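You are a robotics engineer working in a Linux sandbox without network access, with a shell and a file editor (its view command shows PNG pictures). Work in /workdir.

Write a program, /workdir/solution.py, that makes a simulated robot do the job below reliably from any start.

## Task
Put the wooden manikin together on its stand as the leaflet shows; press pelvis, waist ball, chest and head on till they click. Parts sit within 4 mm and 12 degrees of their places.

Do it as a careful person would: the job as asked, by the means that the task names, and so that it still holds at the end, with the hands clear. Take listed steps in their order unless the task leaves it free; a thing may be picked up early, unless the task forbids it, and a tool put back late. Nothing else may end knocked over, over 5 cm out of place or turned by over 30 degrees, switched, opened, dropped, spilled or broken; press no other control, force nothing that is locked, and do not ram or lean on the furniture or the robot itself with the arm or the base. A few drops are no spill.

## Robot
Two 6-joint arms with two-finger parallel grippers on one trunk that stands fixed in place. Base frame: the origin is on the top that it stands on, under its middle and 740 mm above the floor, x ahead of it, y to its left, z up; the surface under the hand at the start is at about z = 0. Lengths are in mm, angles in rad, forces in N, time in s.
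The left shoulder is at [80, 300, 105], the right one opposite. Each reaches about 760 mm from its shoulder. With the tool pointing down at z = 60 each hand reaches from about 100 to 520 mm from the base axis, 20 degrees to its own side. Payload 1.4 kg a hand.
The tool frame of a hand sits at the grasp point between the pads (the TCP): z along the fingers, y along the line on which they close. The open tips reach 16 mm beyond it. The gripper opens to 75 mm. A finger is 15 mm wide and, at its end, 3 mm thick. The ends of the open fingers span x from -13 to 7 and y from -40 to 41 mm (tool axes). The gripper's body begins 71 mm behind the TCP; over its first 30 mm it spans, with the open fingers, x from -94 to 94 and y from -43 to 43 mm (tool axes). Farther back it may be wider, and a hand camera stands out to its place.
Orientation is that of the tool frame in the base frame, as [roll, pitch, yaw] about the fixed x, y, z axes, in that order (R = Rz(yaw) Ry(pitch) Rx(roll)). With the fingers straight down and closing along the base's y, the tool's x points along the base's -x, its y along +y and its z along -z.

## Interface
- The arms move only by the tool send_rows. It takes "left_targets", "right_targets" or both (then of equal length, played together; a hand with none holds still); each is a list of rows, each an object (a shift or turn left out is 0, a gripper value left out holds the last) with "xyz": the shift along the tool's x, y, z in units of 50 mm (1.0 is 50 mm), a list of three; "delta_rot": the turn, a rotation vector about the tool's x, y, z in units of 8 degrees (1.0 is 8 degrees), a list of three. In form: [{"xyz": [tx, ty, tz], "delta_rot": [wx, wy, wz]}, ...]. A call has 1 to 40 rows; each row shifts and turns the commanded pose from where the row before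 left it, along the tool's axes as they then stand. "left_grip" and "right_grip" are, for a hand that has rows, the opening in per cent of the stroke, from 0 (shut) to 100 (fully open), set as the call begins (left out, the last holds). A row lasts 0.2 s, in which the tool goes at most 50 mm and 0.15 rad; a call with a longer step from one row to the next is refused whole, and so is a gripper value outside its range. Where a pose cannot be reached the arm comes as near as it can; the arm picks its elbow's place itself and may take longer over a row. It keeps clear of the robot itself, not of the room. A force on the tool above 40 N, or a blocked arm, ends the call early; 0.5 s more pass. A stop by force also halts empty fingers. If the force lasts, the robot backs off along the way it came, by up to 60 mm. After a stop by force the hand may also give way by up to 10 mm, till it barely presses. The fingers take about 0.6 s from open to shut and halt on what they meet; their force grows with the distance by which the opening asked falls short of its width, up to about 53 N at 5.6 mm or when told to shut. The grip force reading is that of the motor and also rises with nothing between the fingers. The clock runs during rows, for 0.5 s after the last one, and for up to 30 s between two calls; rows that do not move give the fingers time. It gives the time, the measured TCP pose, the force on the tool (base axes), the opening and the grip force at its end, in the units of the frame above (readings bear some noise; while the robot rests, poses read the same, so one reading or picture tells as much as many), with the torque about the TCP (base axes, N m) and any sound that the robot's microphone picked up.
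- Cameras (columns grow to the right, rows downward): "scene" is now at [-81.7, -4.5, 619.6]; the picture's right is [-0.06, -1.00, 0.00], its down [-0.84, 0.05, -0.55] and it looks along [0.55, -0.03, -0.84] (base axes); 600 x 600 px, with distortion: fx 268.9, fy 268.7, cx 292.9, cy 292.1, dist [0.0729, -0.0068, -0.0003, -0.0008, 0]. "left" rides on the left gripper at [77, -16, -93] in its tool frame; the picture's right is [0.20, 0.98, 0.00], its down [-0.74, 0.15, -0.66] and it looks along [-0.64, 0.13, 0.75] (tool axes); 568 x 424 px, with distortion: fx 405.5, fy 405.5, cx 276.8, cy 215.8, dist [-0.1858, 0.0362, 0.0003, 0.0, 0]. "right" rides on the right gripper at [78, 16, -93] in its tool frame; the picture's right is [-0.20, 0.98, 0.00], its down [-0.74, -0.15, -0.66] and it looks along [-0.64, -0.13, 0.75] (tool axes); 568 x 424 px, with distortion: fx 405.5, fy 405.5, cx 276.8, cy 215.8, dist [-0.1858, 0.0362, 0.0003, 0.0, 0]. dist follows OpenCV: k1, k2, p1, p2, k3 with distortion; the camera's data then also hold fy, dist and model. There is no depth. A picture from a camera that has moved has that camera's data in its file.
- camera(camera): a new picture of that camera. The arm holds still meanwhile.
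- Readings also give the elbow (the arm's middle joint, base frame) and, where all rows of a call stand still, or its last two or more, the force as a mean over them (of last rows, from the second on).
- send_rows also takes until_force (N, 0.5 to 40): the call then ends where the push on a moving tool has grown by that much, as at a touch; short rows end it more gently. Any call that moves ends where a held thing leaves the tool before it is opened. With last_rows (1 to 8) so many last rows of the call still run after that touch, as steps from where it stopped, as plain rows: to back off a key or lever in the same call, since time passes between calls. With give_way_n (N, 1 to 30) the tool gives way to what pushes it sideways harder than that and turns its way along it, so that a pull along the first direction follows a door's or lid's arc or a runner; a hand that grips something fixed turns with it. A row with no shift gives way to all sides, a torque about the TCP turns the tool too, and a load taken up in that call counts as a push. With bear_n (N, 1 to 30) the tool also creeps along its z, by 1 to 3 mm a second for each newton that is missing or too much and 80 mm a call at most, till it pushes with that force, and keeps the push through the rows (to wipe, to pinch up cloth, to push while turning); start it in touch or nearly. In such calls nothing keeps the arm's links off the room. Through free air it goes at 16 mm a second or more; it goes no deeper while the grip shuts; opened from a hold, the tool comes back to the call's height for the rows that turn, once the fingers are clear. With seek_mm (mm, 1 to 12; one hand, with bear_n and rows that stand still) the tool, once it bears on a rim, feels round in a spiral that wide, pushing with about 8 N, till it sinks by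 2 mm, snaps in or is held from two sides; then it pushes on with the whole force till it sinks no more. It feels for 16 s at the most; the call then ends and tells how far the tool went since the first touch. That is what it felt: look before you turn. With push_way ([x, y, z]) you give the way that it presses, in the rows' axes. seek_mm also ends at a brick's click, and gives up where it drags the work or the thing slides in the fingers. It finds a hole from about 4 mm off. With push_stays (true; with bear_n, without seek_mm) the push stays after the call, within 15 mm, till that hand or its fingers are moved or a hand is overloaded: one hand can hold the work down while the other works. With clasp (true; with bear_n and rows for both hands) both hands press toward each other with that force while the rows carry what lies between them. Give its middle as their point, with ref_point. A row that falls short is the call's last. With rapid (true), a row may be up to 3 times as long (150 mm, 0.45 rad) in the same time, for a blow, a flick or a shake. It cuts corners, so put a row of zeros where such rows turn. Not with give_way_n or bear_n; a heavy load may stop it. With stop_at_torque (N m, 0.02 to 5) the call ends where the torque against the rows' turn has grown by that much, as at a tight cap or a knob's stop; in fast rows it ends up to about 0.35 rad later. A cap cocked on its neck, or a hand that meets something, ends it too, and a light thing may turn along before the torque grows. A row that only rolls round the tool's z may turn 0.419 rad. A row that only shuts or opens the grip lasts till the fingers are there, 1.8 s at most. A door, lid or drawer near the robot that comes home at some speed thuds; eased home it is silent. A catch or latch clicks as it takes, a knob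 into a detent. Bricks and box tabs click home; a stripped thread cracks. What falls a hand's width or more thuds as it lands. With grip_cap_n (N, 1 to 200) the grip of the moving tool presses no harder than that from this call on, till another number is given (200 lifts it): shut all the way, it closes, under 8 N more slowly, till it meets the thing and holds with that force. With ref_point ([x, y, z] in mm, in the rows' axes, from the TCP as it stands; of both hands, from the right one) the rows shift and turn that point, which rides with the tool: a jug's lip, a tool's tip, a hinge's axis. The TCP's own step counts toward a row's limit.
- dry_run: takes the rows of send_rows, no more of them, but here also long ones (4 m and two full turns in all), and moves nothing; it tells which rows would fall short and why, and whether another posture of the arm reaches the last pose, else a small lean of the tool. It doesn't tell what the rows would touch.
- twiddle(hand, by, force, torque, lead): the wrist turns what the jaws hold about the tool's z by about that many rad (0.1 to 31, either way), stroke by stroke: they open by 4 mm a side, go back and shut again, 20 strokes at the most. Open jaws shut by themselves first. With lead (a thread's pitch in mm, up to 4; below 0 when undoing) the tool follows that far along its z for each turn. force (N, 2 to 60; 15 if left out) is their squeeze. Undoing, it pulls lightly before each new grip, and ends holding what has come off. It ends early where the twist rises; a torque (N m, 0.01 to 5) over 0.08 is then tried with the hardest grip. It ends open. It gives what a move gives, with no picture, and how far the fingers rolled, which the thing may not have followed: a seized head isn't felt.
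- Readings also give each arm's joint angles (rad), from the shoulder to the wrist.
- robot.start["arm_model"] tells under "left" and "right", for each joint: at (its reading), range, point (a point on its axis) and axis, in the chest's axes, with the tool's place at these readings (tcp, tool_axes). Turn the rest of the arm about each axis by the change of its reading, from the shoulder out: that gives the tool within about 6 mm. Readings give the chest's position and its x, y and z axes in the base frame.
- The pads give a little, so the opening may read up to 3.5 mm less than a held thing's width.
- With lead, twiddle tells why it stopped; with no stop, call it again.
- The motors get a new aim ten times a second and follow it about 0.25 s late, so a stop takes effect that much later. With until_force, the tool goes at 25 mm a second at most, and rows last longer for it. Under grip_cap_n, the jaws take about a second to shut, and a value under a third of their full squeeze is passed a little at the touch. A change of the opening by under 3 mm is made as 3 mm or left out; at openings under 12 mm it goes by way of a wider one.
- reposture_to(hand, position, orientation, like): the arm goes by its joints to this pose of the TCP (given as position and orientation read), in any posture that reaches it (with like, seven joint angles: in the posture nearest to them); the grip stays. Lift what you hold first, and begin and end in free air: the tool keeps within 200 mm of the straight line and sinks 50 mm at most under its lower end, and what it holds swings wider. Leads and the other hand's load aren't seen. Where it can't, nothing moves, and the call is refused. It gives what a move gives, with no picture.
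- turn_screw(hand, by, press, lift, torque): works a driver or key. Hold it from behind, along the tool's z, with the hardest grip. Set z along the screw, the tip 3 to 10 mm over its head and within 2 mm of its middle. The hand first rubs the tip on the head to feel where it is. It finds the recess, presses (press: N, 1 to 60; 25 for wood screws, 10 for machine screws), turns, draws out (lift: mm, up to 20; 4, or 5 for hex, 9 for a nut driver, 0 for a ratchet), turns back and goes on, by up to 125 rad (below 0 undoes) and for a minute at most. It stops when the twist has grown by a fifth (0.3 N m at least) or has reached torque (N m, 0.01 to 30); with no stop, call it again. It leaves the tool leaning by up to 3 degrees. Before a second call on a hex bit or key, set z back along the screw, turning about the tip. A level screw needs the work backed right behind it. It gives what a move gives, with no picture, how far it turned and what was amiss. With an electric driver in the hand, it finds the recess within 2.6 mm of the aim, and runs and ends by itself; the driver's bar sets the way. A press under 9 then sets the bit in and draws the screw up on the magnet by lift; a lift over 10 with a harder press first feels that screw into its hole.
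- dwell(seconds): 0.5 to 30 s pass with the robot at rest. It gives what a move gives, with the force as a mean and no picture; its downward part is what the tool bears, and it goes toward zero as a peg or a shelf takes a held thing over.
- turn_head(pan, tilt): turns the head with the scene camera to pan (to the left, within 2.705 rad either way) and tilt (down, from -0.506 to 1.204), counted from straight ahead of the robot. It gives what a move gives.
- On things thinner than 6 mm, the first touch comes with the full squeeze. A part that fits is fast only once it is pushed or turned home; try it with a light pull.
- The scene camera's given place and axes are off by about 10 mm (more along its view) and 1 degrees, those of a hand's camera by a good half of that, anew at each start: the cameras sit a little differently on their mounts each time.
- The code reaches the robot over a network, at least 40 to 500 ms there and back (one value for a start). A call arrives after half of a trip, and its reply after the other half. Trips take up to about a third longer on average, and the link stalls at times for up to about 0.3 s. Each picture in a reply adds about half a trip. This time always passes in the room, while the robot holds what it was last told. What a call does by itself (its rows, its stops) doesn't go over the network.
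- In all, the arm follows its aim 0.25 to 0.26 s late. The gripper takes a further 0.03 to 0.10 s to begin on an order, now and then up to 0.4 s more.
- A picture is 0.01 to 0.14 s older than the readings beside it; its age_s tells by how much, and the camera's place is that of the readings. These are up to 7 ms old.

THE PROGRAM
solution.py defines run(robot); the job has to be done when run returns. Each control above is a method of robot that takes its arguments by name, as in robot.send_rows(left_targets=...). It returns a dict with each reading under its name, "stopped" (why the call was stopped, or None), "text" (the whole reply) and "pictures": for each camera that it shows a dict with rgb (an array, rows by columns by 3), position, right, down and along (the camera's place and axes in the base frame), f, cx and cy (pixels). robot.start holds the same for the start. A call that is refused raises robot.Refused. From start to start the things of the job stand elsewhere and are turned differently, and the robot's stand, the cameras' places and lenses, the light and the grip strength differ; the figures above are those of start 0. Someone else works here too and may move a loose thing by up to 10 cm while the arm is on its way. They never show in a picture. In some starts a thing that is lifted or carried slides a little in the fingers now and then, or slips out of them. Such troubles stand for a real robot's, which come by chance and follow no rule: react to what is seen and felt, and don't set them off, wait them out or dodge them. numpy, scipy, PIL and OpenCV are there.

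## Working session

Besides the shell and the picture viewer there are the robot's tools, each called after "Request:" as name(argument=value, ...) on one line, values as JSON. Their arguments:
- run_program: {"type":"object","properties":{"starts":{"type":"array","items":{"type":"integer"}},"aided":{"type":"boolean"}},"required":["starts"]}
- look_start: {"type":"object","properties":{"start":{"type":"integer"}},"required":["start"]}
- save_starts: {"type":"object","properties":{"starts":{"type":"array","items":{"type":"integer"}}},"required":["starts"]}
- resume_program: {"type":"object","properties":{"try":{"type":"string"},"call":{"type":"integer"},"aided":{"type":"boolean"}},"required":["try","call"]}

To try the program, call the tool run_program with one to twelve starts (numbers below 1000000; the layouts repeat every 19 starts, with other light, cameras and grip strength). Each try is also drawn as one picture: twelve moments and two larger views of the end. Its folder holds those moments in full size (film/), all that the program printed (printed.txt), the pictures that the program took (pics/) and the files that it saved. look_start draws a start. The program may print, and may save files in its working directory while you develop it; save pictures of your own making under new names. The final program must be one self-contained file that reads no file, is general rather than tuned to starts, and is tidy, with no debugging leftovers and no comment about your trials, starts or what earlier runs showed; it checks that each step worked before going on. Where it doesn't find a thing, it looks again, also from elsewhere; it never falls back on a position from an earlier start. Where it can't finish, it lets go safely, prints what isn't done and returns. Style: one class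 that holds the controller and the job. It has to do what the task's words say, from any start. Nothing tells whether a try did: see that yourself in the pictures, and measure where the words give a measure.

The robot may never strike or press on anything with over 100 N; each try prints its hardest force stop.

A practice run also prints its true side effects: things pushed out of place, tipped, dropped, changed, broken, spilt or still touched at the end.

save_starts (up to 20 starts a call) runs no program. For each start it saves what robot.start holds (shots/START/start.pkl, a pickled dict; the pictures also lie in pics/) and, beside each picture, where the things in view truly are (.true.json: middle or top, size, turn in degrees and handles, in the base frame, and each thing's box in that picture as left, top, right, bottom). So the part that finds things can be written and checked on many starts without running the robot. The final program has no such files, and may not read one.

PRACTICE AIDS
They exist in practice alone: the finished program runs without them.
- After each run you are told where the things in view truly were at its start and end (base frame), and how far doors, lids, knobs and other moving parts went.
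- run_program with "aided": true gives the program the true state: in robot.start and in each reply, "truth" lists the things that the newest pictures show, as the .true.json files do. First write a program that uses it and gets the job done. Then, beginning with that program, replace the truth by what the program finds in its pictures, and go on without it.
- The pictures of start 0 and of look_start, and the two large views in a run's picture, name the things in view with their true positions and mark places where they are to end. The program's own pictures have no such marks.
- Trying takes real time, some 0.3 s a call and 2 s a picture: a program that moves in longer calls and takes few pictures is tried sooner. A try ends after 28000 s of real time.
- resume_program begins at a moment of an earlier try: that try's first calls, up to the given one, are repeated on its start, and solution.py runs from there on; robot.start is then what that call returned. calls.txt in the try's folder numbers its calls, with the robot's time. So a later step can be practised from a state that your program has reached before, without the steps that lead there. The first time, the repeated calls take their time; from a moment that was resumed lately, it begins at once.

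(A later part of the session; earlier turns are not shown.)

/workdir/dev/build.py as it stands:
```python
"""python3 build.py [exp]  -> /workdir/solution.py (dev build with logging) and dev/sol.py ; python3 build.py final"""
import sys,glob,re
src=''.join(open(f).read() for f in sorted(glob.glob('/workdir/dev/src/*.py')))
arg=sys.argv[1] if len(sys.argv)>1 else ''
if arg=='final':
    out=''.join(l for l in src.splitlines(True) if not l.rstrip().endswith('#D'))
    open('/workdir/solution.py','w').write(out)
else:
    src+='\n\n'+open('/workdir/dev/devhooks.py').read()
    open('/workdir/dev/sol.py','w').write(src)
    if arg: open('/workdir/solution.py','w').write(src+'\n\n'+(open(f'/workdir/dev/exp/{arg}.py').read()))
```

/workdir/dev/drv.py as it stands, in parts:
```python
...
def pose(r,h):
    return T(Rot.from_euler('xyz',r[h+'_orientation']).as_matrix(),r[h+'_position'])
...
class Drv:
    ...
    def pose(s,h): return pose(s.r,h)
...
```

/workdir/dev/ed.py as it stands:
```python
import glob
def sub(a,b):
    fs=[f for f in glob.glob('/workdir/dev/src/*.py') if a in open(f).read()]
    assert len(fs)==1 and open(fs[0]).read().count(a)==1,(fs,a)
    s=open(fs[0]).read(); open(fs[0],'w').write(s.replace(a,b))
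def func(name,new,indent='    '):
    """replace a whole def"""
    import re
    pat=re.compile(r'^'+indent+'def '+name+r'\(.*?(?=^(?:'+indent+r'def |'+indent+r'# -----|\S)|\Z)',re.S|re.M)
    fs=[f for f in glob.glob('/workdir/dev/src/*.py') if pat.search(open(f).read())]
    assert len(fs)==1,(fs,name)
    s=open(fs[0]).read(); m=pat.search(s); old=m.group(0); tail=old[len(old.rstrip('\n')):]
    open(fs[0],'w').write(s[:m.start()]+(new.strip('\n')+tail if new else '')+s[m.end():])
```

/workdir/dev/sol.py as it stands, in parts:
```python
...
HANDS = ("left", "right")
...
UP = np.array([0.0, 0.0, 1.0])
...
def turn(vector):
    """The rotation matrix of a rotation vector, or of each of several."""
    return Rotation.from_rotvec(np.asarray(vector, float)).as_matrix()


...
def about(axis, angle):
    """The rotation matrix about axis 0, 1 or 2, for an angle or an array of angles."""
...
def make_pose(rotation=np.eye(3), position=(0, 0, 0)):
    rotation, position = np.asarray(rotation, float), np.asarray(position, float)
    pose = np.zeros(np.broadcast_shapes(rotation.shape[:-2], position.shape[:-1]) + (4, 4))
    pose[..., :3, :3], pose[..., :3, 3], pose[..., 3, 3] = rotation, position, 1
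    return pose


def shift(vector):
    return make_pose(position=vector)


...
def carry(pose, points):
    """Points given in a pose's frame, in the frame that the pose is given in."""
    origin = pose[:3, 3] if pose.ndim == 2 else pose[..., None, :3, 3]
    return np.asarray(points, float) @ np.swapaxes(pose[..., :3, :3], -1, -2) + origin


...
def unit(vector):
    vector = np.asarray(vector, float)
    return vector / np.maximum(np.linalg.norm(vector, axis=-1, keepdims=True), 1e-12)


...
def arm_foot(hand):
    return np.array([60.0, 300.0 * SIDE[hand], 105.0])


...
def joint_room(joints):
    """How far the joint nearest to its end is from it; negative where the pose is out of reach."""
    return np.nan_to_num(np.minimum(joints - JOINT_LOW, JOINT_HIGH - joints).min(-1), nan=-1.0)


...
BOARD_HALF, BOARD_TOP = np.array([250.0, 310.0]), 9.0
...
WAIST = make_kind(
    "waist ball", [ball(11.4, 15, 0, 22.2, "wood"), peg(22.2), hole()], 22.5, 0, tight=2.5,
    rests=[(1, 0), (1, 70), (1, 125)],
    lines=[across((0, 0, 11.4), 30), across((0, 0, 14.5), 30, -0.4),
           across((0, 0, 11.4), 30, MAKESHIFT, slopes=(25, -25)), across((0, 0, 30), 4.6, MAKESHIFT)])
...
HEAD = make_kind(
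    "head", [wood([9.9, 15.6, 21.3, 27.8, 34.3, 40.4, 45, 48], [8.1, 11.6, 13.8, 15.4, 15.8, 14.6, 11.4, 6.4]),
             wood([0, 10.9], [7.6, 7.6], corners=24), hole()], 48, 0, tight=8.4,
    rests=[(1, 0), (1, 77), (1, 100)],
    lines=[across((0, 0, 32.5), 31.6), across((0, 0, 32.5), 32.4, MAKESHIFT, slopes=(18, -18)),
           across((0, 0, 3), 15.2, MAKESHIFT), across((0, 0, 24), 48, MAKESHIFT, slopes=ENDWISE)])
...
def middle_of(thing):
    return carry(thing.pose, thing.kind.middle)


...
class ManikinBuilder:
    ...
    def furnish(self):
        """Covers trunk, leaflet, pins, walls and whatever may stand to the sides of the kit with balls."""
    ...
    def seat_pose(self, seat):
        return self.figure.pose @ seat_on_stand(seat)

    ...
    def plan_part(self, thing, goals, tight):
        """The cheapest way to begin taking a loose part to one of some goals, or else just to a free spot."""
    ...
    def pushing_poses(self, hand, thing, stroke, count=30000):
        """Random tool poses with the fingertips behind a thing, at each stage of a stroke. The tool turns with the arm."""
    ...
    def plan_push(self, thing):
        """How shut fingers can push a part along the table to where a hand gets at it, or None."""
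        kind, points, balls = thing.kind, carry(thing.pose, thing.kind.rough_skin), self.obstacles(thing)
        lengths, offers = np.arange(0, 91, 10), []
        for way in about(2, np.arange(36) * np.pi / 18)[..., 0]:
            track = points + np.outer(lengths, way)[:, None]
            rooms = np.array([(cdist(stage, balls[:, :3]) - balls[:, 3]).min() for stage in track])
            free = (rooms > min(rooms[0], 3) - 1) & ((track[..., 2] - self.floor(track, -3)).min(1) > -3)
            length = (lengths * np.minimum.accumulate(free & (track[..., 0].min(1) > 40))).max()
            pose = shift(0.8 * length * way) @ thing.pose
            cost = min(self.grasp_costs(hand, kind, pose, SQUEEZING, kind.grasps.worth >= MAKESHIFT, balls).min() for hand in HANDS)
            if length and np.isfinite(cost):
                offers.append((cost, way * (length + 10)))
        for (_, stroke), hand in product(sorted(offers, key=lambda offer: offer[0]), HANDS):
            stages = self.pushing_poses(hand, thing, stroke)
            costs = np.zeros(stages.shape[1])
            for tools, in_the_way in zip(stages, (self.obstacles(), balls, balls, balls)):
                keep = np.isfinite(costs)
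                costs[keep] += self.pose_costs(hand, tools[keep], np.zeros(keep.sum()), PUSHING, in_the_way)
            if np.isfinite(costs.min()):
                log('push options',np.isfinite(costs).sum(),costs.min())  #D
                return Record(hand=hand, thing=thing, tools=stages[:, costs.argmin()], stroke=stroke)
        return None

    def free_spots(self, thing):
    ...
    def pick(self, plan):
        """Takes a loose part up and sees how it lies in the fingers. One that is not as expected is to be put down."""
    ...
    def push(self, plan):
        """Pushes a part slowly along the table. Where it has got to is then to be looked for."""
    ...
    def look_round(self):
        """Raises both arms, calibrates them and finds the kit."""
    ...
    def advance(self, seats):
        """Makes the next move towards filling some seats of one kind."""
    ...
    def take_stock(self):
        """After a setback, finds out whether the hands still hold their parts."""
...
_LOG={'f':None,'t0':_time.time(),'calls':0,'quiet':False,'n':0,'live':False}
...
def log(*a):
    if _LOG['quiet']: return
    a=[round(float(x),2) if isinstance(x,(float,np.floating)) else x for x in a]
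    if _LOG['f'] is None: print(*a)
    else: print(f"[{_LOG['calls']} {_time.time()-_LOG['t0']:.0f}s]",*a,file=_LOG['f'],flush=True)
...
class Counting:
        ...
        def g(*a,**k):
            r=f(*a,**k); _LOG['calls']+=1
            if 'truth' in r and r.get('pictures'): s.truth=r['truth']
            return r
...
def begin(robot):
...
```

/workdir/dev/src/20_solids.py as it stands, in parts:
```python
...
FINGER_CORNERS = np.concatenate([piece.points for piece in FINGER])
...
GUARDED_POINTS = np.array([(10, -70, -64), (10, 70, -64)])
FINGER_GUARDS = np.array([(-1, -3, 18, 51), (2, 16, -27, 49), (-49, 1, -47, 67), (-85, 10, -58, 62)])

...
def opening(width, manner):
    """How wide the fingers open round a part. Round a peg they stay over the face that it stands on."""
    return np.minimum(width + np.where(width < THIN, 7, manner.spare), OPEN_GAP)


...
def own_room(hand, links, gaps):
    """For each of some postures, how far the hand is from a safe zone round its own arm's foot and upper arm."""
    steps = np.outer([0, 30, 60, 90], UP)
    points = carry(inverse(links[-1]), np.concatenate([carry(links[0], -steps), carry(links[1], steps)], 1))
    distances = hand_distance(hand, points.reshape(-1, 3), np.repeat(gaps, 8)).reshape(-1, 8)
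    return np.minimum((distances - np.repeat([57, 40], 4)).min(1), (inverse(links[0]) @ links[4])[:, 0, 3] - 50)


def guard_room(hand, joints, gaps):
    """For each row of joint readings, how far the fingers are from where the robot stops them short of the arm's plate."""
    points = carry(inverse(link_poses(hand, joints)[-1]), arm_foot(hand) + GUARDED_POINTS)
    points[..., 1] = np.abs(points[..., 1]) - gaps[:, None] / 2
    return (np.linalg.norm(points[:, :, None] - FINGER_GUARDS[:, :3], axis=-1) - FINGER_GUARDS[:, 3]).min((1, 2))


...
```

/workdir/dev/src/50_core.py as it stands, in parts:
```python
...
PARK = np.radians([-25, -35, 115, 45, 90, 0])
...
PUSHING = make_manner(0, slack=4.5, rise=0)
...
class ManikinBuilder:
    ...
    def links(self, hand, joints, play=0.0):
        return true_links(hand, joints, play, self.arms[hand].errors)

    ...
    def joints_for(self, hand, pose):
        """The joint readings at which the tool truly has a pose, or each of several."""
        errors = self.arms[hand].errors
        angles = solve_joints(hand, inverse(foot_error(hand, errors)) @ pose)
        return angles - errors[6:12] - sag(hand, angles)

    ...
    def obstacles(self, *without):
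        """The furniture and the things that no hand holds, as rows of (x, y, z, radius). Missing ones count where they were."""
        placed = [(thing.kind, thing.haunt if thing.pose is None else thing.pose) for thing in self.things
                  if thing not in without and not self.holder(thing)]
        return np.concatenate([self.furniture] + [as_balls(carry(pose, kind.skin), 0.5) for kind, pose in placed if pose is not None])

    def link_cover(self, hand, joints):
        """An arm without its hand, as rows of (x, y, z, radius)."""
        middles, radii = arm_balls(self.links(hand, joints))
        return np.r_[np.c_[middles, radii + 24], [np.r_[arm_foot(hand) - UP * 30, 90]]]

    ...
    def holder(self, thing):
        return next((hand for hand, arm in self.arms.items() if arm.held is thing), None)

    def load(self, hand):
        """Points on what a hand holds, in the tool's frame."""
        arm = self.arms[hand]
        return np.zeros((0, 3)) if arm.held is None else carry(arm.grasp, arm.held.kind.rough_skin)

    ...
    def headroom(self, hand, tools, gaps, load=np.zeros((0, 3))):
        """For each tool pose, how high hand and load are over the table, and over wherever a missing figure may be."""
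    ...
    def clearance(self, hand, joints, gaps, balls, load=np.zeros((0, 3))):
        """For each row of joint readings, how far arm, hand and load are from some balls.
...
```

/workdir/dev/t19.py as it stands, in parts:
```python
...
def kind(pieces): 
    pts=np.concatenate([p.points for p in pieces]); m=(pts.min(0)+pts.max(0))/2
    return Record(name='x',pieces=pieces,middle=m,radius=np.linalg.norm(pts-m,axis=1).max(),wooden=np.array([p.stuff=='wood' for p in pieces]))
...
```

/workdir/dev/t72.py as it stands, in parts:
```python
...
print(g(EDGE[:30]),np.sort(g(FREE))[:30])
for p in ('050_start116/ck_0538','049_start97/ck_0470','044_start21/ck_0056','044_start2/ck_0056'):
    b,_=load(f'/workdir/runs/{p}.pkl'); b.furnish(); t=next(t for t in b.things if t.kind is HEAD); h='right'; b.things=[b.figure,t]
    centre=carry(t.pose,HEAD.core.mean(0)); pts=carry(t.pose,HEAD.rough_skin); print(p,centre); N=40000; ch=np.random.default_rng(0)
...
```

```bash
cd /workdir/dev; ls -t exp | head -8; cat exp/d2.py; cat exp/d1.py 2>/dev/null | head -40; ls /workdir/runs | tail -32 | tr '\n' ' '
```

```text
h2.py
d2.py
c1.py
pad.py
resync.py
meet.py
survey.py
h1.py
def run(robot):
    b=begin(robot); out=[]
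    try:
        t=next(t for t in b.things if t.kind.name=='head'); t.pose=shift((-1.5,0.3,1.4))@t.pose; hand='right'
        tools=((t.pose@HEAD.spins)[None]@HEAD.grasps.poses[:,None]).reshape(-1,4,4); W=np.repeat(HEAD.grasps.widths,30)
        b.grip(hand,40); q=b.joints_for(hand,tools); ok=np.nonzero((joint_room(q)>0.03)&(b.headroom(hand,tools,W+8)>-1.5)&(W<40))[0]
        room=own_room(hand,b.links(hand,q[ok]),W[ok]+8); inward=unit((arm_foot(hand)-middle_of(t))*(1,1,0))
        for k in (-room).argsort()[:330]:
            i=ok[k]; qs=b.joints_for(hand,shift(np.outer(np.arange(-30,16,1.5),inward))@tools[i])
            if joint_room(qs).min()<0: continue
            line=np.r_[np.linspace(b.joints(hand),qs[0],10)[1:-1],qs]
            aims=list(link_poses(hand,line)[-1]); steps=[inverse(a)@e for a,e in zip([b.arms[hand].aim]+aims,aims)]
            rows=[{"xyz":(s[:3,3]/ROW_SHIFT).tolist(),"delta_rot":(turn_vector(s[:3,:3])/ROW_TURN).tolist()} for s in steps]
            r=b.robot.dry_run(**{hand+'_targets':rows}); out.append((i,room[k],tools[i],b.headroom(hand,tools[i],W[i]+8),line,r['text']))
        _pk.dump(out,open('dry.pkl','wb'))
    except Exception: log(_tb.format_exc()); print(_tb.format_exc()[-400:])
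def run(robot):
    b=begin(robot); ch=np.random.default_rng(3); out=[]
    for hand in HANDS:
        b.follow(hand,[b.joints(hand)-(0,0.35,0,0,0,0)]); b.travel(hand,PARK,rest=3)
    for hand in ('right','left'):
        N=200000; R=Rotation.random(N,random_state=1).as_matrix(); P=ch.uniform((60,-480,10),(330,100,220),(N,3))*(1,-SIDE[hand],1)
        T=make_pose(R,P); q=solve_joints(hand,T); k=np.nonzero((joint_room(q)>0.05)&(R[:,2,2]<0.3))[0]
        k=k[b.__class__.headroom(Record(floor=lambda p:0*p[...,0]),hand,T[k],60.)>2]
        L=link_poses(hand,q[k]); c=np.concatenate(hand_corners(hand,T[k],60.),1)
        dbase=np.linalg.norm(c[...,:2]-arm_foot(hand)[:2],axis=-1).min(1); dmast=np.minimum(np.linalg.norm(c[...,:2],axis=-1).min(1),np.linalg.norm(arm_balls(L)[0][...,:2],axis=-1).min(1)-45)
        n=260 if hand=='right' else 60
        pickd=np.r_[k[dbase<85][:n],k[(dmast<110)&(dbase>85)][:n//3],k[(dmast>110)&(dbase>85)][:n//4]]
        for i in pickd:
            line=np.linspace(b.joints(hand),q[i],31)[1:]; mid=q[i]*0.5+b.joints(hand)*0.5
            line=np.r_[np.linspace(b.joints(hand),mid,9)[1:],np.linspace(mid,q[i],33)[1:]]
            aims=list(link_poses(hand,line)[-1]); steps=[inverse(a)@c for a,c in zip([b.arms[hand].aim]+aims,aims)]
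            rows=[{"xyz":(s[:3,3]/ROW_SHIFT).tolist(),"delta_rot":(turn_vector(s[:3,:3])/ROW_TURN).tolist()} for s in steps]
            try: r=b.robot.dry_run(**{hand+'_targets':rows})
            except robot.Refused as e: log('refused',e); continue
            out.append((hand,line,r['text'],{k:v for k,v in r.items() if k not in('pictures','text')}))
            if len(out)<6: log(r['text'],list(r))
            if len(out)%20==0: _pk.dump(out,open('dry.pkl','wb')); log(len(out))
    _pk.dump(out,open('dry.pkl','wb'))
038_start42 039_start41 039_start44 039_start48 039_start53 039_start54 040_start54 041_start54 042_start2 044_start2 044_start21 045_start21 046_start21 047_start21 048_start51 048_start52 048_start55 048_start57 048_start58 048_start78 049_start60 049_start61 049_start62 049_start63 049_start64 049_start97 050_start116 050_start65 050_start66 050_start67 050_start68 050_start69 
```

```bash
cd /workdir/dev; python3 - <<'E'
from ed import *
sub("(-85, 10, -58, 62)","(-85, 10, -58, 67)")
E
python3 build.py main; cat > t74.py <<'E'
from t30 import *
np.set_printoptions(precision=1,suppress=True,linewidth=220)
for p in ('050_start116/ck_0538','044_start21/ck_0056'):
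    b,_=load(f'/workdir/runs/{p}.pkl'); b.furnish(); t=next(t for t in b.things if t.kind is HEAD); h='left'
    print(p,middle_of(t),t.pose[:3,2],b.figure.pose[:3,3],arm_foot('right')+b.arms['right'].errors[12:15])
    tools=((t.pose@HEAD.spins)[None]@HEAD.grasps.poses[:,None]).reshape(-1,4,4); W=np.repeat(HEAD.grasps.widths,30); worth=np.repeat(HEAD.grasps.worth,30)
    q=b.joints_for(h,tools); ok=np.nonzero((joint_room(q)>0.02)&(b.headroom(h,tools,W+8)>-0.7))[0]; print(len(tools),(joint_room(q)>0.02).sum(),len(ok))
    if not len(ok): continue
    r1=b.clearance(h,q[ok],W[ok]+8,b.obstacles(t))
    L=b.links('right',PARK); base=np.array([np.r_[L[0][:2,3],z,40] for z in (20,40,60,80,105)])
    r2=b.clearance(h,q[ok],W[ok]+8,base); r3=b.clearance(h,q[ok],W[ok]+8,b.link_cover('right',PARK))
    r4=b.clearance(h,q[ok],W[ok]+8,b.link_cover('right',PARK)[:-1])
    for k in (-np.minimum(r1,r2)).argsort()[:10]: print(W[ok[k]],worth[ok[k]].round(1),np.degrees(q[ok[k]]).round(),tools[ok[k],:3,2],tools[ok[k],:3,0],np.r_[r1[k],r2[k],r3[k],r4[k]])
E
./r t74.py
```

```text
050_start116/ck_0538 [ 119.9 -267.2   13.7] [-0.6  0.8  0.2] [271.    9.9   9.7] [  61.8 -302.1  101.9]
34410 3620 72
31.6 -1.2 [77. 47. 64. 34. 76. 37.] [-0.1 -0.5 -0.8] [-0.8  0.6 -0.3] [  8.7   0.9 -45.9 -12.9]
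31.6 -1.2 [76. 54. 51. 45. 72. 35.] [-0.1 -0.5 -0.9] [-0.7  0.6 -0.2] [  7.5   0.9 -45.7 -13.2]
31.6 -1.2 [75. 65. 29. 61. 68. 33.] [-0.2 -0.4 -0.9] [-0.7  0.7 -0.1] [  9.6   0.9 -45.3 -13.1]
32.800000000000004 -8.7 [79. 45. 67. 30. 81. 24.] [-0.  -0.6 -0.8] [-0.5  0.7 -0.5] [  4.   -0.4 -47.4 -24.6]
32.800000000000004 -8.7 [78. 61. 35. 57. 75. 24.] [-0.1 -0.4 -0.9] [-0.6  0.8 -0.3] [  6.   -3.1 -51.4 -25. ]
32.800000000000004 -8.7 [77. 61. 35. 59. 77. 41.] [-0.1 -0.4 -0.9] [-0.8  0.6 -0.2] [  9.5  -3.4 -55.6 -27.9]
32.800000000000004 -8.7 [80. 47. 63. 37. 87. 48.] [ 0.1 -0.5 -0.9] [-0.8  0.4 -0.3] [  1.9  -3.8 -56.3 -30.4]
31.6 -1.2 [80. 54. 48. 49. 86. 32.] [ 0.  -0.4 -0.9] [-0.7  0.7 -0.4] [ -0.3  -6.2 -57.5 -37.9]
31.6 -0.5 [80. 55. 47. 49. 86. 32.] [ 0.  -0.4 -0.9] [-0.7  0.7 -0.4] [  0.   -6.2 -57.5 -38.9]
31.6 -1.2 [82. 47. 61. 37. 90. 33.] [ 0.1 -0.5 -0.9] [-0.7  0.6 -0.4] [ -6.6  -6.2 -57.5 -36.7]
044_start21/ck_0056 [ 119.4 -268.5   12.9] [-0.6  0.8  0.2] [270.3  12.3   9. ] [  61.7 -301.9  101.6]
34410 3707 63
31.6 -1.2 [75. 64. 31. 60. 68. 32.] [-0.2 -0.4 -0.9] [-0.7  0.7 -0.1] [  8.7   0.4 -45.6 -12.9]
32.800000000000004 -8.7 [79. 45. 67. 30. 80. 23.] [-0.  -0.6 -0.8] [-0.6  0.7 -0.5] [  4.3  -1.  -48.  -24.2]
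32.800000000000004 -8.7 [78. 61. 36. 56. 74. 23.] [-0.1 -0.4 -0.9] [-0.6  0.8 -0.3] [  5.1  -3.4 -51.7 -24.5]
32.800000000000004 -8.7 [77. 61. 36. 58. 77. 40.] [-0.1 -0.4 -0.9] [-0.8  0.6 -0.2] [  8.2  -4.1 -56.  -27.8]
32.800000000000004 -8.7 [80. 47. 63. 36. 86. 47.] [ 0.1 -0.5 -0.9] [-0.8  0.4 -0.3] [  2.2  -4.6 -57.  -30.5]
32.800000000000004 -8.7 [81. 37. 86.  9. 87. 22.] [ 0.1 -0.7 -0.7] [-0.5  0.6 -0.6] [ -6.4   0.3 -43.3 -23.5]
31.6 -1.2 [81. 47. 62. 36. 89. 33.] [ 0.1 -0.5 -0.9] [-0.7  0.6 -0.4] [ -6.2  -6.7 -57.9 -36.5]
31.6 -0.5 [81. 48. 61. 36. 89. 33.] [ 0.1 -0.5 -0.9] [-0.7  0.6 -0.4] [ -6.4  -6.7 -58.  -37.5]
31.6 -1.2 [80. 54. 48. 48. 85. 32.] [ 0.  -0.4 -0.9] [-0.7  0.7 -0.4] [  0.2  -6.7 -58.  -37.6]
31.6 -0.5 [80. 54. 48. 48. 85. 32.] [ 0.  -0.4 -0.9] [-0.7  0.7 -0.4] [  0.6  -6.7 -58.  -38.6]
```

```bash
cd /workdir/runs; for r in 050_start116 049_start97 044_start21 044_start2 045_start21 046_start21 042_start2; do echo == $r; grep -E "PLAN (push|head|right|left)" $r/log.txt | cut -c1-150 | awk 'NR<=5'; done
```

```text
== 050_start116
[538 1792s] PLAN push right [  0. 100.   0.] [ 128.83 -290.83   11.16] [-0.53 -0.24 -0.82]
[616 2136s] PLAN push right [  0. 100.   0.] [ 127.2  -288.32    5.46] [-0.19 -0.48 -0.86]
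[650 2404s] PLAN push right [  0. 100.   0.] [ 114.43 -262.65    5.07] [-0.58 -0.16 -0.8 ]
[727 2831s] PLAN head right fit 15 10.45 [ 124.67 -227.46    8.99] 31.6 [-9.83 -4.38 34.79] [ 0.89  0.4  -0.21]
[732 2863s] PLAN head right put down 15 12.3 [ 124.67 -227.46    8.99] 31.6 [-9.83 -4.38 34.79] [ 0.89  0.4  -0.21]
== 049_start97
[470 1435s] PLAN push right [  0. 100.   0.] [ 128.05 -298.99    7.96] [-0.53 -0.11 -0.84]
[524 1614s] PLAN head right fit 8 6.8 [ 128.57 -241.5     7.56] 31.6 [-9.56 -4.26 35.9 ] [ 0.87  0.39 -0.31]
[529 1638s] PLAN head right fit 8 8.47 [ 128.57 -241.5     7.56] 31.6 [-9.83 -4.38 34.79] [ 0.89  0.4  -0.21]
[534 1653s] PLAN head right fit 8 6.45 [ 129.79 -242.15    8.02] 31.6 [-9.99 -4.45 31.35] [0.91 0.4  0.1 ]
[540 1667s] PLAN head right put down 8 8.5 [ 129.16 -242.03    8.48] 31.6 [-7.47 -3.32 39.86] [ 0.68  0.3  -0.67]
== 044_start21
[56 137s] PLAN right put down 8 24.66 [ 119.41 -268.45   12.95] 32.8 [ 79.93   0.73 143.24  65.99  96.02 -43.46]
[60 159s] PLAN right put down 8 25.91 [ 119.41 -268.45   12.95] 32.8 [ 23.12 -20.53 146.68  69.6   99.77  77.04]
[65 170s] PLAN right put down 8 26.97 [ 117.79 -267.85   14.32] 32.8 [  0.03  -6.65 144.87  66.64  88.94  48.51]
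[71 179s] PLAN right put down 8 26.84 [ 117.95 -267.42   14.85] 32.8 [ 46.87 -21.85 146.42  71.09  80.14 -84.41]
[77 191s] PLAN right put down 8 27.49 [ 119.03 -268.6    14.51] 32.8 [ 41.35 -21.08 146.25  73.54 106.38  98.04]
== 044_start2
[56 141s] PLAN right put down 8 23.91 [ 119.92 -268.27   13.45] 32.8 [ 80.28   0.31 143.36  66.    96.29 -43.63]
[60 165s] PLAN right put down 8 25.27 [ 119.92 -268.27   13.45] 32.8 [ -0.56  -6.19 144.7   66.23  88.81  47.65]
[66 178s] PLAN right put down 8 29.02 [ 118.12 -268.32   14.64] 32.8 [ -0.32  -7.08 144.95  66.65  88.94  47.89]
[72 187s] PLAN right put down 8 26.99 [ 118.1  -267.45   14.87] 32.8 [  30.89  -20.93  146.22   74.38   74.7  -103.89]
[76 201s] PLAN right put down 8 26.97 [ 118.44 -268.36   14.8 ] 32.8 [ 24.59 -21.8  146.72  70.35 100.18  77.95]
== 045_start21
== 046_start21
[56 6s] PLAN push right 4.05 [-0.26  0.97  0.  ] [ 139.15 -295.59   24.  ] [-0.48 -0.27 -0.84]
[73 58s] PLAN push right 5.06 [-0.87  0.5   0.  ] [ 134.41 -234.88   22.07] [-0.27 -0.57 -0.77]
    plan=b.plan_push(t); log('PLAN push',plan.hand,plan.cost,plan.way,plan.tool[:3,3],plan.tool[:3,2]); b.push(plan); continue
== 042_start2
```

```bash
cd /workdir/dev; cat > t75.py <<'E'
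from t30 import *
np.set_printoptions(precision=2,suppress=True,linewidth=220)
for p in sys.argv[1:]:
    b,_=load(f'/workdir/runs/{p}.pkl'); t=next(t for t in b.things if t.kind is HEAD)
    print(p,carry(t.pose,UP*32),t.pose[:3,2]); t0=time.time()
    for a in b.arms.values(): a.barred=[]; a.tried=[]
    for tight in (False,True):
        pl=b.plan_part(t,[b.seat_pose(b.seats[-1])],tight)
        if np.isfinite(pl.cost):
            q=b.joints_for(pl.hand,t.pose@pl.grasp); print(' ',tight,pl.hand,pl.purpose,pl.cost,pl.width,np.degrees(q).round(),guard_room(pl.hand,q[None],np.array([opening(pl.width,pl.manner)])))
    pl=b.plan_push(t); print('  push',pl and (pl.hand,pl.stroke,carry(pl.tools[0],UP*16),pl.tools[0,:3,2],pl.tools[0,:3,0]),round(time.time()-t0))
E
./r t75.py 050_start116/ck_0538 050_start116/ck_0616 050_start116/ck_0650 050_start116/ck_0727 049_start97/ck_0524
```

```text
050_start116/ck_0538 [ 115.32 -260.91   15.63] [-0.57  0.79  0.24]
  push ('right', array([  0., 100.,   0.]), array([ 128.83, -290.83,   11.16]), array([-0.53, -0.24, -0.82]), array([ 0.12, -0.97,  0.21])) 12
050_start116/ck_0616 [ 113.75 -258.11   15.2 ] [-0.56  0.8   0.23]
  push ('right', array([  0., 100.,   0.]), array([ 126.59, -299.81,    5.64]), array([-0.59, -0.15, -0.79]), array([ 0.15, -0.99,  0.08])) 13
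050_start116/ck_0650 [ 101.03 -242.62   15.08] [-0.86  0.45  0.25]
  push ('right', array([  0., 100.,   0.]), array([ 112.5 , -266.42,    6.86]), array([-0.58, -0.11, -0.81]), array([ 0.5 , -0.83, -0.25])) 19
050_start116/ck_0727 [  97.29 -212.26   15.56] [-0.86  0.48  0.21]
  True right put down 9.09117219445147 15.2 [ 31. -17. 145.  61.  92.  56.] [10.24]
  push ('right', array([23.94, 65.78,  0.  ]), array([ 100.3 , -242.59,   12.62]), array([-0.55, -0.18, -0.82]), array([-0.58,  0.79,  0.21])) 19
049_start97/ck_0524 [ 102.6  -224.21   14.67] [-0.81  0.54  0.22]
  push ('right', array([17.36, 98.48,  0.  ]), array([ 107.5 , -246.23,   11.28]), array([-0.46, -0.23, -0.86]), array([ 0.59, -0.8 , -0.09])) 14
```

Request:
look_start(start=21)

```text
t: 0.0
left_position: [399.8, 298.1, 108.2]
left_orientation: [3.138, -0.011, 3.136]
left_force: [-0.7, 0.2, 0.2]
left_moment: [0.06, 0.02, 0.0]
left_finger_gap: 75.0
left_grip_force: 0.1
left_joint angles: [0.007, 0.447, 0.0, 1.344, 1.361, 1.574, 0.002]
left_elbow: [194.0, 298.8, 343.0]
right_position: [399.0, -297.8, 119.0]
right_orientation: [3.133, -0.019, 3.138]
right_force: [-0.1, 0.6, -0.2]
right_moment: [0.0, -0.01, -0.01]
right_finger_gap: 75.0
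right_grip_force: 0.0
right_joint angles: [0.002, 0.454, 0.0, 1.292, 1.414, 1.562, 0.003]
right_elbow: [196.2, -300.1, 342.1]
chest position: [0.1, -0.0, 105.0]
chest axes: [[1.0, 0.0, 0.0], [0.0, 1.0, 0.0], [0.0, 0.0, 1.0]]
head pan, tilt: [0.012, 1.168]
pictures: runs/051_start21/pics/000_scene.png, runs/051_start21/pics/000_right.png, runs/051_start21/pics/000_left.png
```

View /workdir/runs/051_start21/pics/000_scene.png

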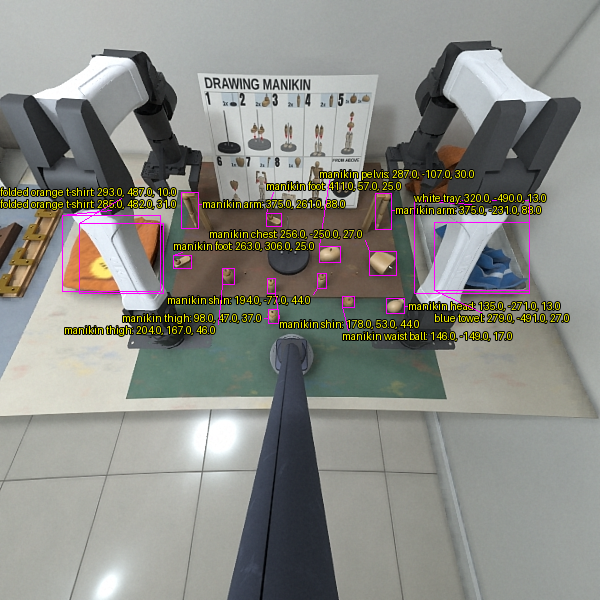

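```bash
cd /workdir/dev; grep -n "FINGER_GUARDS =" src/20_solids.py; cat > t76.py <<'E'
from t30 import *
np.set_printoptions(precision=2,suppress=True,linewidth=220)
b,_=load('/workdir/runs/050_start116/ck_0538.pkl'); t=next(t for t in b.things if t.kind is HEAD); h='right'
for a in b.arms.values(): a.barred=[]; a.tried=[]
print('board edge x',carry(b.board,[(-BOARD_HALF[0],-260,0)]),BOARD_HALF)
ch=np.random.default_rng(0); N=300000
centre=carry(t.pose,UP*30)
for gap in (0,20,30,42):
    R=turn(ch.normal(0,(0.45,0.45,0),(N,3)))@about(2,ch.uniform(0,7,N))@about(1,np.pi)
    tips=centre*(1,1,0)+ch.uniform((-15,-60,2),(35,0,14),(N,3))
    T=make_pose(R,tips)@shift(UP*-16); g=np.full(N,gap*1.)
    q=b.joints_for(h,T); k=np.nonzero((joint_room(q)>0.02)&(b.headroom(h,T,g)>-0.7))[0]
    L=b.links(h,q[k]); own=own_room(h,L,g[k]); gr=guard_room(h,q[k],g[k]); 
    print(gap,len(k),(own>-3).sum(),((own>-3)&(gr>-3)).sum())
    k=k[(own>-3)&(gr>-3)]
    for y0 in (-55,-40,-25,-10):
        m=k[np.abs(tips[k,1]-centre[1]-y0)<7]
        for name,sel in (('any',np.ones(len(m),bool)),('across',np.abs(R[m,0,1])>0.75)):
            mm=m[sel]
            if len(mm):
                i=mm[tips[mm,0].argmin()]; print('   ',y0,name,len(mm),tips[i]-centre*(1,1,0),R[i,:,2],R[i,:,0],np.degrees(q[i]).round())
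E
./r t76.py
```

```text
92:FINGER_GUARDS = np.array([(-1, -3, 18, 51), (2, 16, -27, 49), (-49, 1, -47, 67), (-85, 10, -58, 67)])
board edge x [[ 144.05 -246.4     0.  ]] [250. 310.]
0 153634 4001 3875
    -55 any 1242 [  6.44 -59.02   8.83] [-0.62 -0.06 -0.78] [ 0.2   0.95 -0.24] [-16.  -1. 141.  74. 105.  93.]
    -55 across 546 [  6.44 -59.02   8.83] [-0.62 -0.06 -0.78] [ 0.2   0.95 -0.24] [-16.  -1. 141.  74. 105.  93.]
    -40 any 750 [  6.69 -46.42   4.01] [-0.55  0.31 -0.78] [-0.07 -0.94 -0.33] [  -7.   -3.  142.   74.   78. -106.]
    -40 across 361 [  6.69 -46.42   4.01] [-0.55  0.31 -0.78] [-0.07 -0.94 -0.33] [  -7.   -3.  142.   74.   78. -106.]
    -25 any 552 [  6.04 -18.07  11.85] [-0.39 -0.42 -0.82] [ 0.5  -0.84  0.2 ] [ 51.  -0. 142.  70.  89. -69.]
    -25 across 260 [  6.04 -18.07  11.85] [-0.39 -0.42 -0.82] [ 0.5  -0.84  0.2 ] [ 51.  -0. 142.  70.  89. -69.]
    -10 any 893 [-2.51 -3.31  6.01] [-0.39 -0.48 -0.78] [-0.52  0.82 -0.25] [ 31.  -2. 141.  73. 103.  95.]
    -10 across 307 [-2.51 -3.31  6.01] [-0.39 -0.48 -0.78] [-0.52  0.82 -0.25] [ 31.  -2. 141.  73. 103.  95.]
20 111657 975 955
    -55 any 532 [  9.38 -59.37  11.  ] [-0.45 -0.61 -0.65] [-0.85  0.51  0.11] [ 21.  12. 138.  70. 116.  57.]
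    -55 across 285 [ 16.7  -51.91   8.09] [-0.43  0.36 -0.83] [-0.14 -0.93 -0.33] [ -13.   -9.  142.   73.   77. -105.]
    -40 any 204 [  9.9  -35.8    9.16] [-0.2  -0.66 -0.73] [-0.98  0.07  0.2 ] [ 40.   7. 140.  67. 113.  45.]
    -40 across 101 [ 18.59 -44.47  13.07] [-0.42  0.5  -0.76] [0.19 0.87 0.46] [-43.   9. 139.  69.  87.  48.]
    -25 any 33 [  7.56 -22.61   7.78] [-0.02 -0.61 -0.79] [-0.99 -0.08  0.09] [ 50.  -2. 143.  66. 113.  48.]
    -25 across 1 [ 33.23 -30.46  13.42] [-0.36 -0.1  -0.93] [ 0.2  -0.98  0.02] [ 26. -13. 142.  68.  87. -78.]
    -10 any 111 [ 1.34 -5.93  8.47] [-0.05 -0.49 -0.87] [-0.97 -0.19  0.17] [ 51.  -6. 143.  64. 107.  38.]
    -10 across 6 [ 9.05 -3.31 10.56] [-0.32 -0.42 -0.85] [-0.51  0.83 -0.22] [ 28.  -9. 142.  72. 104.  91.]
30 91680 401 398
    -55 any 227 [ 11.14 -55.73  11.37] [-0.34 -0.53 -0.77] [-0.92  0.37  0.15] [ 21.   1. 141.  67. 113.  45.]
    -55 across 120 [ 19.13 -59.66  11.81] [-0.25  0.53 -0.81] [-0.34 -0.83 -0.44] [ -30.  -10.  142.   75.   73. -111.]
    -40 any 74 [ 13.23 -36.64  10.25] [-0.3  -0.46 -0.84] [-0.94  0.31  0.17] [ 24.  -2. 141.  66. 108.  42.]
    -40 across 34 [ 23.12 -40.27  13.21] [-0.43  0.34 -0.84] [-0.06  0.91  0.4 ] [-32.   3. 139.  67.  89.  46.]
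    -25 any 14 [ 12.1  -24.4   12.43] [-0.23 -0.51 -0.83] [-0.97  0.19  0.15] [ 34.  -1. 140.  67. 109.  44.]
    -25 across 1 [ 34.61 -31.38  12.24] [-0.32  0.42 -0.85] [-0.54  0.65  0.53] [-29.   4. 139.  63.  80.  17.]
    -10 any 53 [ 1.24 -3.05 12.46] [ 0.09 -0.58 -0.81] [-0.95 -0.29  0.1 ] [ 63.  -3. 142.  67. 112.  47.]
    -10 across 2 [ 32.8  -14.28  13.91] [-0.29 -0.05 -0.95] [-0.33  0.94  0.05] [ -2. -16. 143.  66.  95.  67.]
42 72221 118 116
    -55 any 57 [ 15.87 -59.88  10.72] [-0.28 -0.25 -0.93] [-0.76  0.65  0.05] [ -1. -16. 145.  63. 106.  39.]
    -55 across 45 [ 27.02 -59.67  13.71] [-0.4   0.24 -0.89] [0.31 0.94 0.12] [-37.  -5. 140.  69.  94.  69.]
    -40 any 15 [ 26.57 -34.8   13.42] [-0.58  0.19 -0.79] [-0.74 -0.54  0.41] [ -1.  11. 133.  69.  81. -36.]
    -40 across 9 [ 29.41 -46.98  13.4 ] [-0.33  0.42 -0.85] [0.11 0.91 0.41] [-41.   1. 140.  67.  86.  47.]
    -25 any 9 [  9.51 -24.64  13.93] [-0.14 -0.55 -0.82] [-0.99  0.09  0.11] [ 40.  -4. 142.  67. 110.  46.]
    -10 any 22 [ 5.27 -5.13 10.82] [-0.03 -0.42 -0.91] [-0.99 -0.12  0.09] [ 47. -13. 144.  64. 106.  39.]
```

```bash
cd /workdir/dev; cat > e73.py <<'E'
from ed import *
func('pushing_poses','''    def pushing_poses(self, hand, thing, stroke, count=30000):
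        """Random tool poses with the fingertips low behind a thing, at each stage of a stroke.

        The tool turns with the arm. Tips that begin to one side of the thing cross over to where it will swerve.
        """
        middle, points, way = middle_of(thing), carry(thing.pose, thing.kind.rough_skin), unit(stroke)
        behind, aside, height, roll = self.chance.uniform((5, -9, 3, 0), (20, 9, 7, 2 * np.pi), (count, 4)).T
        tips = middle - np.outer(behind + ((middle - points) @ way).max(), way)
        tips[:, 2] = points[:, 2].min() + height
        tips = tips + np.outer([0, 0.25, 0.55, 1], stroke)[:, None] + np.outer([1, 0.5, -1.3, -1.3], aside)[..., None] * np.cross(way, UP)
        x, y, _ = np.moveaxis(tips - arm_foot(hand), -1, 0)
        leans = about(2, np.arctan2(y, x)) @ turn(self.chance.normal(0, (0.5, 0.5, 0), (count, 3)))
        return make_pose(leans @ about(2, roll) @ about(1, np.pi), tips) @ shift(UP * -FINGER_CORNERS[:, 2].max())
''')
E
python3 e73.py; python3 build.py h2; ./r t75.py 050_start116/ck_0538 044_start21/ck_0056 044_start2/ck_0056 049_start97/ck_0470 050_start116/ck_0650 049_start97/ck_0524
```

```text
050_start116/ck_0538 [ 115.32 -260.91   15.63] [-0.57  0.79  0.24]
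  push ('right', array([  0., 100.,   0.]), array([ 125.66, -302.31,    4.63]), array([-0.57,  0.07, -0.82]), array([-0.22, -0.97,  0.07])) 13
044_start21/ck_0056 [ 114.84 -262.13   14.91] [-0.57  0.79  0.24]Traceback (most recent call last):
  File "/workdir/dev/t75.py", line 8, in <module>
    pl=b.plan_part(t,[b.seat_pose(b.seats[-1])],tight)
                      ~~~~~~~~~~~^^^^^^^^^^^^^
  File "/workdir/dev/sol.py", line 1625, in seat_pose
    return self.figure.pose @ seat_on_stand(seat)
                              ~~~~~~~~~~~~~^^^^^^
  File "/workdir/dev/sol.py", line 624, in seat_on_stand
    pose = seat.under.pose @ shift((0, seat.offset, seat.under.kind.height))
           ~~~~~~~~~~~~~~~~^~~~~~~~~~~~~~~~~~~~~~~~~~~~~~~~~~~~~~~~~~~~~~~~~
ValueError: matmul: Input operand 0 does not have enough dimensions (has 0, gufunc core with signature (n?,k),(k,m?)->(n?,m?) requires 1)
```

```bash
cd /workdir/dev; sed -i 's/\[b.seat_pose(b.seats\[-1\])\]/[]/' t75.py; cat > exp/h2.py <<'E'
def run(robot):
    b=begin(robot)
    try:
        if b.figure is None: b.look_round()
        t=next(t for t in b.things if t.kind is HEAD); b.furnish()
        b.things=[x for x in b.things if x.kind is not WAIST] if False else b.things
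        for _ in range(16):
            b.checkpoint()
            try:
                if b.holder(t): print('GOT IT',_LOG['calls']); break
                elif b.clues: b.advance([])
                else:
                    print('head',carry(t.pose,UP*32),t.pose[:3,2])
                    for tight in (False,True):
                        plan=b.plan_part(t,[],tight)
                        if np.isfinite(plan.cost): break
                    else:
                        plan=b.plan_push(t) or b.plan_push(t) or b.plan_push(t); print('push',plan.hand,plan.stroke,carry(plan.tools[0],UP*16),plan.tools[0,:3,2]); b.push(plan); continue
                    print('PLAN',plan.hand,plan.manner.spare,round(plan.cost),plan.width,np.degrees(b.joints_for(plan.hand,t.pose@plan.grasp)).round())
                    b.pick(plan)
            except Setback as e: print('SETBACK',e); b.take_stock()
    except Exception: log(_tb.format_exc()); print(_tb.format_exc()[-400:])
E
python3 build.py h2; ./r t75.py 044_start21/ck_0056 044_start2/ck_0056 049_start97/ck_0470 050_start116/ck_0650 049_start97/ck_0524
```

```text
044_start21/ck_0056 [ 114.84 -262.13   14.91] [-0.57  0.79  0.24]
  push None 37
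044_start2/ck_0056 [ 115.3  -261.98   15.42] [-0.57  0.78  0.24]
  push ('right', array([-17.36,  98.48,   0.  ]), array([ 130.49, -297.73,    3.9 ]), array([-0.52, -0.23, -0.82]), array([-0.3 ,  0.95, -0.07])) 26
049_start97/ck_0470 [ 114.91 -261.36   15.58] [-0.56  0.79  0.26]
  push ('right', array([-17.36,  98.48,   0.  ]), array([ 133.55, -301.58,    3.41]), array([-0.56,  0.11, -0.82]), array([-0.33, -0.94,  0.09])) 19
050_start116/ck_0650 [ 101.03 -242.62   15.08] [-0.86  0.45  0.25]
  push None 54
049_start97/ck_0524 [ 102.6  -224.21   14.67] [-0.81  0.54  0.22]
  push ('right', array([17.36, 98.48,  0.  ]), array([ 112.33, -252.74,    5.67]), array([-0.54, -0.3 , -0.79]), array([ 0.7 , -0.68, -0.23])) 13
```

```bash
cd /workdir/dev; cat > e74.py <<'E'
from ed import *
func('pushing_poses','''    def pushing_poses(self, hand, thing, stroke, count=150000):
        """Random tool poses with the fingertips low behind a thing, at each stage of a stroke, and how far aside each begins.

        The tool turns with the arm. Tips that begin to one side of the thing cross over to where it will swerve.
        """
        middle, points, way = middle_of(thing), carry(thing.pose, thing.kind.rough_skin), unit(stroke)
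        behind, aside, height, roll = self.chance.uniform((5, -14, 3, 0), (20, 14, 7, 2 * np.pi), (count, 4)).T
        tips = middle - np.outer(behind + ((middle - points) @ way).max(), way)
        tips[:, 2] = points[:, 2].min() + height
        tips = tips + np.outer([0, 0.25, 0.55, 1], stroke)[:, None] + np.outer([1, 0.7, -1, -1], aside)[..., None] * np.cross(way, UP)
        x, y, _ = np.moveaxis(tips - arm_foot(hand), -1, 0)
        leans = about(2, np.arctan2(y, x)) @ turn(self.chance.normal(0, (0.5, 0.5, 0), (count, 3)))
        stages = make_pose(leans @ about(2, roll) @ about(1, np.pi), tips) @ shift(UP * -FINGER_CORNERS[:, 2].max())
        for number in range(len(stages)):
            keep = own_room(hand, self.links(hand, self.joints_for(hand, stages[number])), 0 * aside) > -PUSHING.slack
            stages, aside = stages[:, keep], aside[keep]
        return stages[:, :3000], aside[:3000]
''')
sub('''        for (_, stroke), hand in product(sorted(offers, key=lambda offer: offer[0]), HANDS):
            stages = self.pushing_poses(hand, thing, stroke)
            costs = np.zeros(stages.shape[1])
''','''        plans = []
        for (_, stroke), hand in product(sorted(offers, key=lambda offer: offer[0])[:6], HANDS):
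            stages, aside = self.pushing_poses(hand, thing, stroke)
            costs = 2 * np.abs(aside)
''')
sub('''            if np.isfinite(costs.min()):
                log('push options',np.isfinite(costs).sum(),costs.min())  #D
                return Record(hand=hand, thing=thing, tools=stages[:, costs.argmin()], stroke=stroke)
        return None
''','''            if np.isfinite(costs).any():
                log('push options',stroke,np.isfinite(costs).sum(),costs.min(),aside[costs.argmin()])  #D
                plans.append(Record(cost=costs.min(), hand=hand, thing=thing, tools=stages[:, costs.argmin()], stroke=stroke))
        return min(plans, key=lambda plan: plan.cost, default=None)
''')
E
python3 e74.py; python3 build.py h2; sed -i 's/    pl=b.plan_push(t); print/    quiet(False); pl=b.plan_push(t); quiet(); print/' t75.py; ./r t75.py 050_start116/ck_0538 044_start21/ck_0056 050_start116/ck_0650 049_start97/ck_0524
```

```text
050_start116/ck_0538 [ 115.32 -260.91   15.63] [-0.57  0.79  0.24]
push options [  0. 100.   0.] 24 19.64 4.27
push options [-17.36  98.48   0.  ] 20 11.48 0.11
push options [10.42 59.09  0.  ] 1 44.63 13.21
  push ('right', array([-17.36,  98.48,   0.  ]), array([ 126.01, -301.34,    3.61]), array([-0.6 ,  0.1 , -0.79]), array([-0.22, -0.97,  0.05])) 25
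044_start21/ck_0056 [ 114.84 -262.13   14.91] [-0.57  0.79  0.24]
push options [12.16 68.94  0.  ] 1 42.18 12.37
push options [-17.36  98.48   0.  ] 1 16.18 1.31
  push ('right', array([-17.36,  98.48,   0.  ]), array([ 126.1 , -298.81,    2.25]), array([-0.59,  0.03, -0.81]), array([ 0.01, -1.  , -0.05])) 36
050_start116/ck_0650 [ 101.03 -242.62   15.08] [-0.86  0.45  0.25]
push options [17.36 98.48  0.  ] 3 30.33 11.79
push options [  0. 100.   0.] 15 25.57 8.73
  push ('right', array([  0., 100.,   0.]), array([ 116.67, -273.16,    5.24]), array([-0.62, -0.02, -0.78]), array([ 0.44, -0.84, -0.33])) 44
049_start97/ck_0524 [ 102.6  -224.21   14.67] [-0.81  0.54  0.22]
push options [17.36 98.48  0.  ] 15 22.09 5.91
push options [  0. 100.   0.] 23 18.01 5.45
push options [17.1  46.98  0.  ] 27 6.66 -0.35
push options [20.   34.64  0.  ] 10 21.52 6.78
push options [19.28 22.98  0.  ] 2 35.1 11.74
  push ('right', array([17.1 , 46.98,  0.  ]), array([ 101.88, -247.45,    4.36]), array([-0.54, -0.34, -0.77]), array([-0.58,  0.81,  0.04])) 50
```

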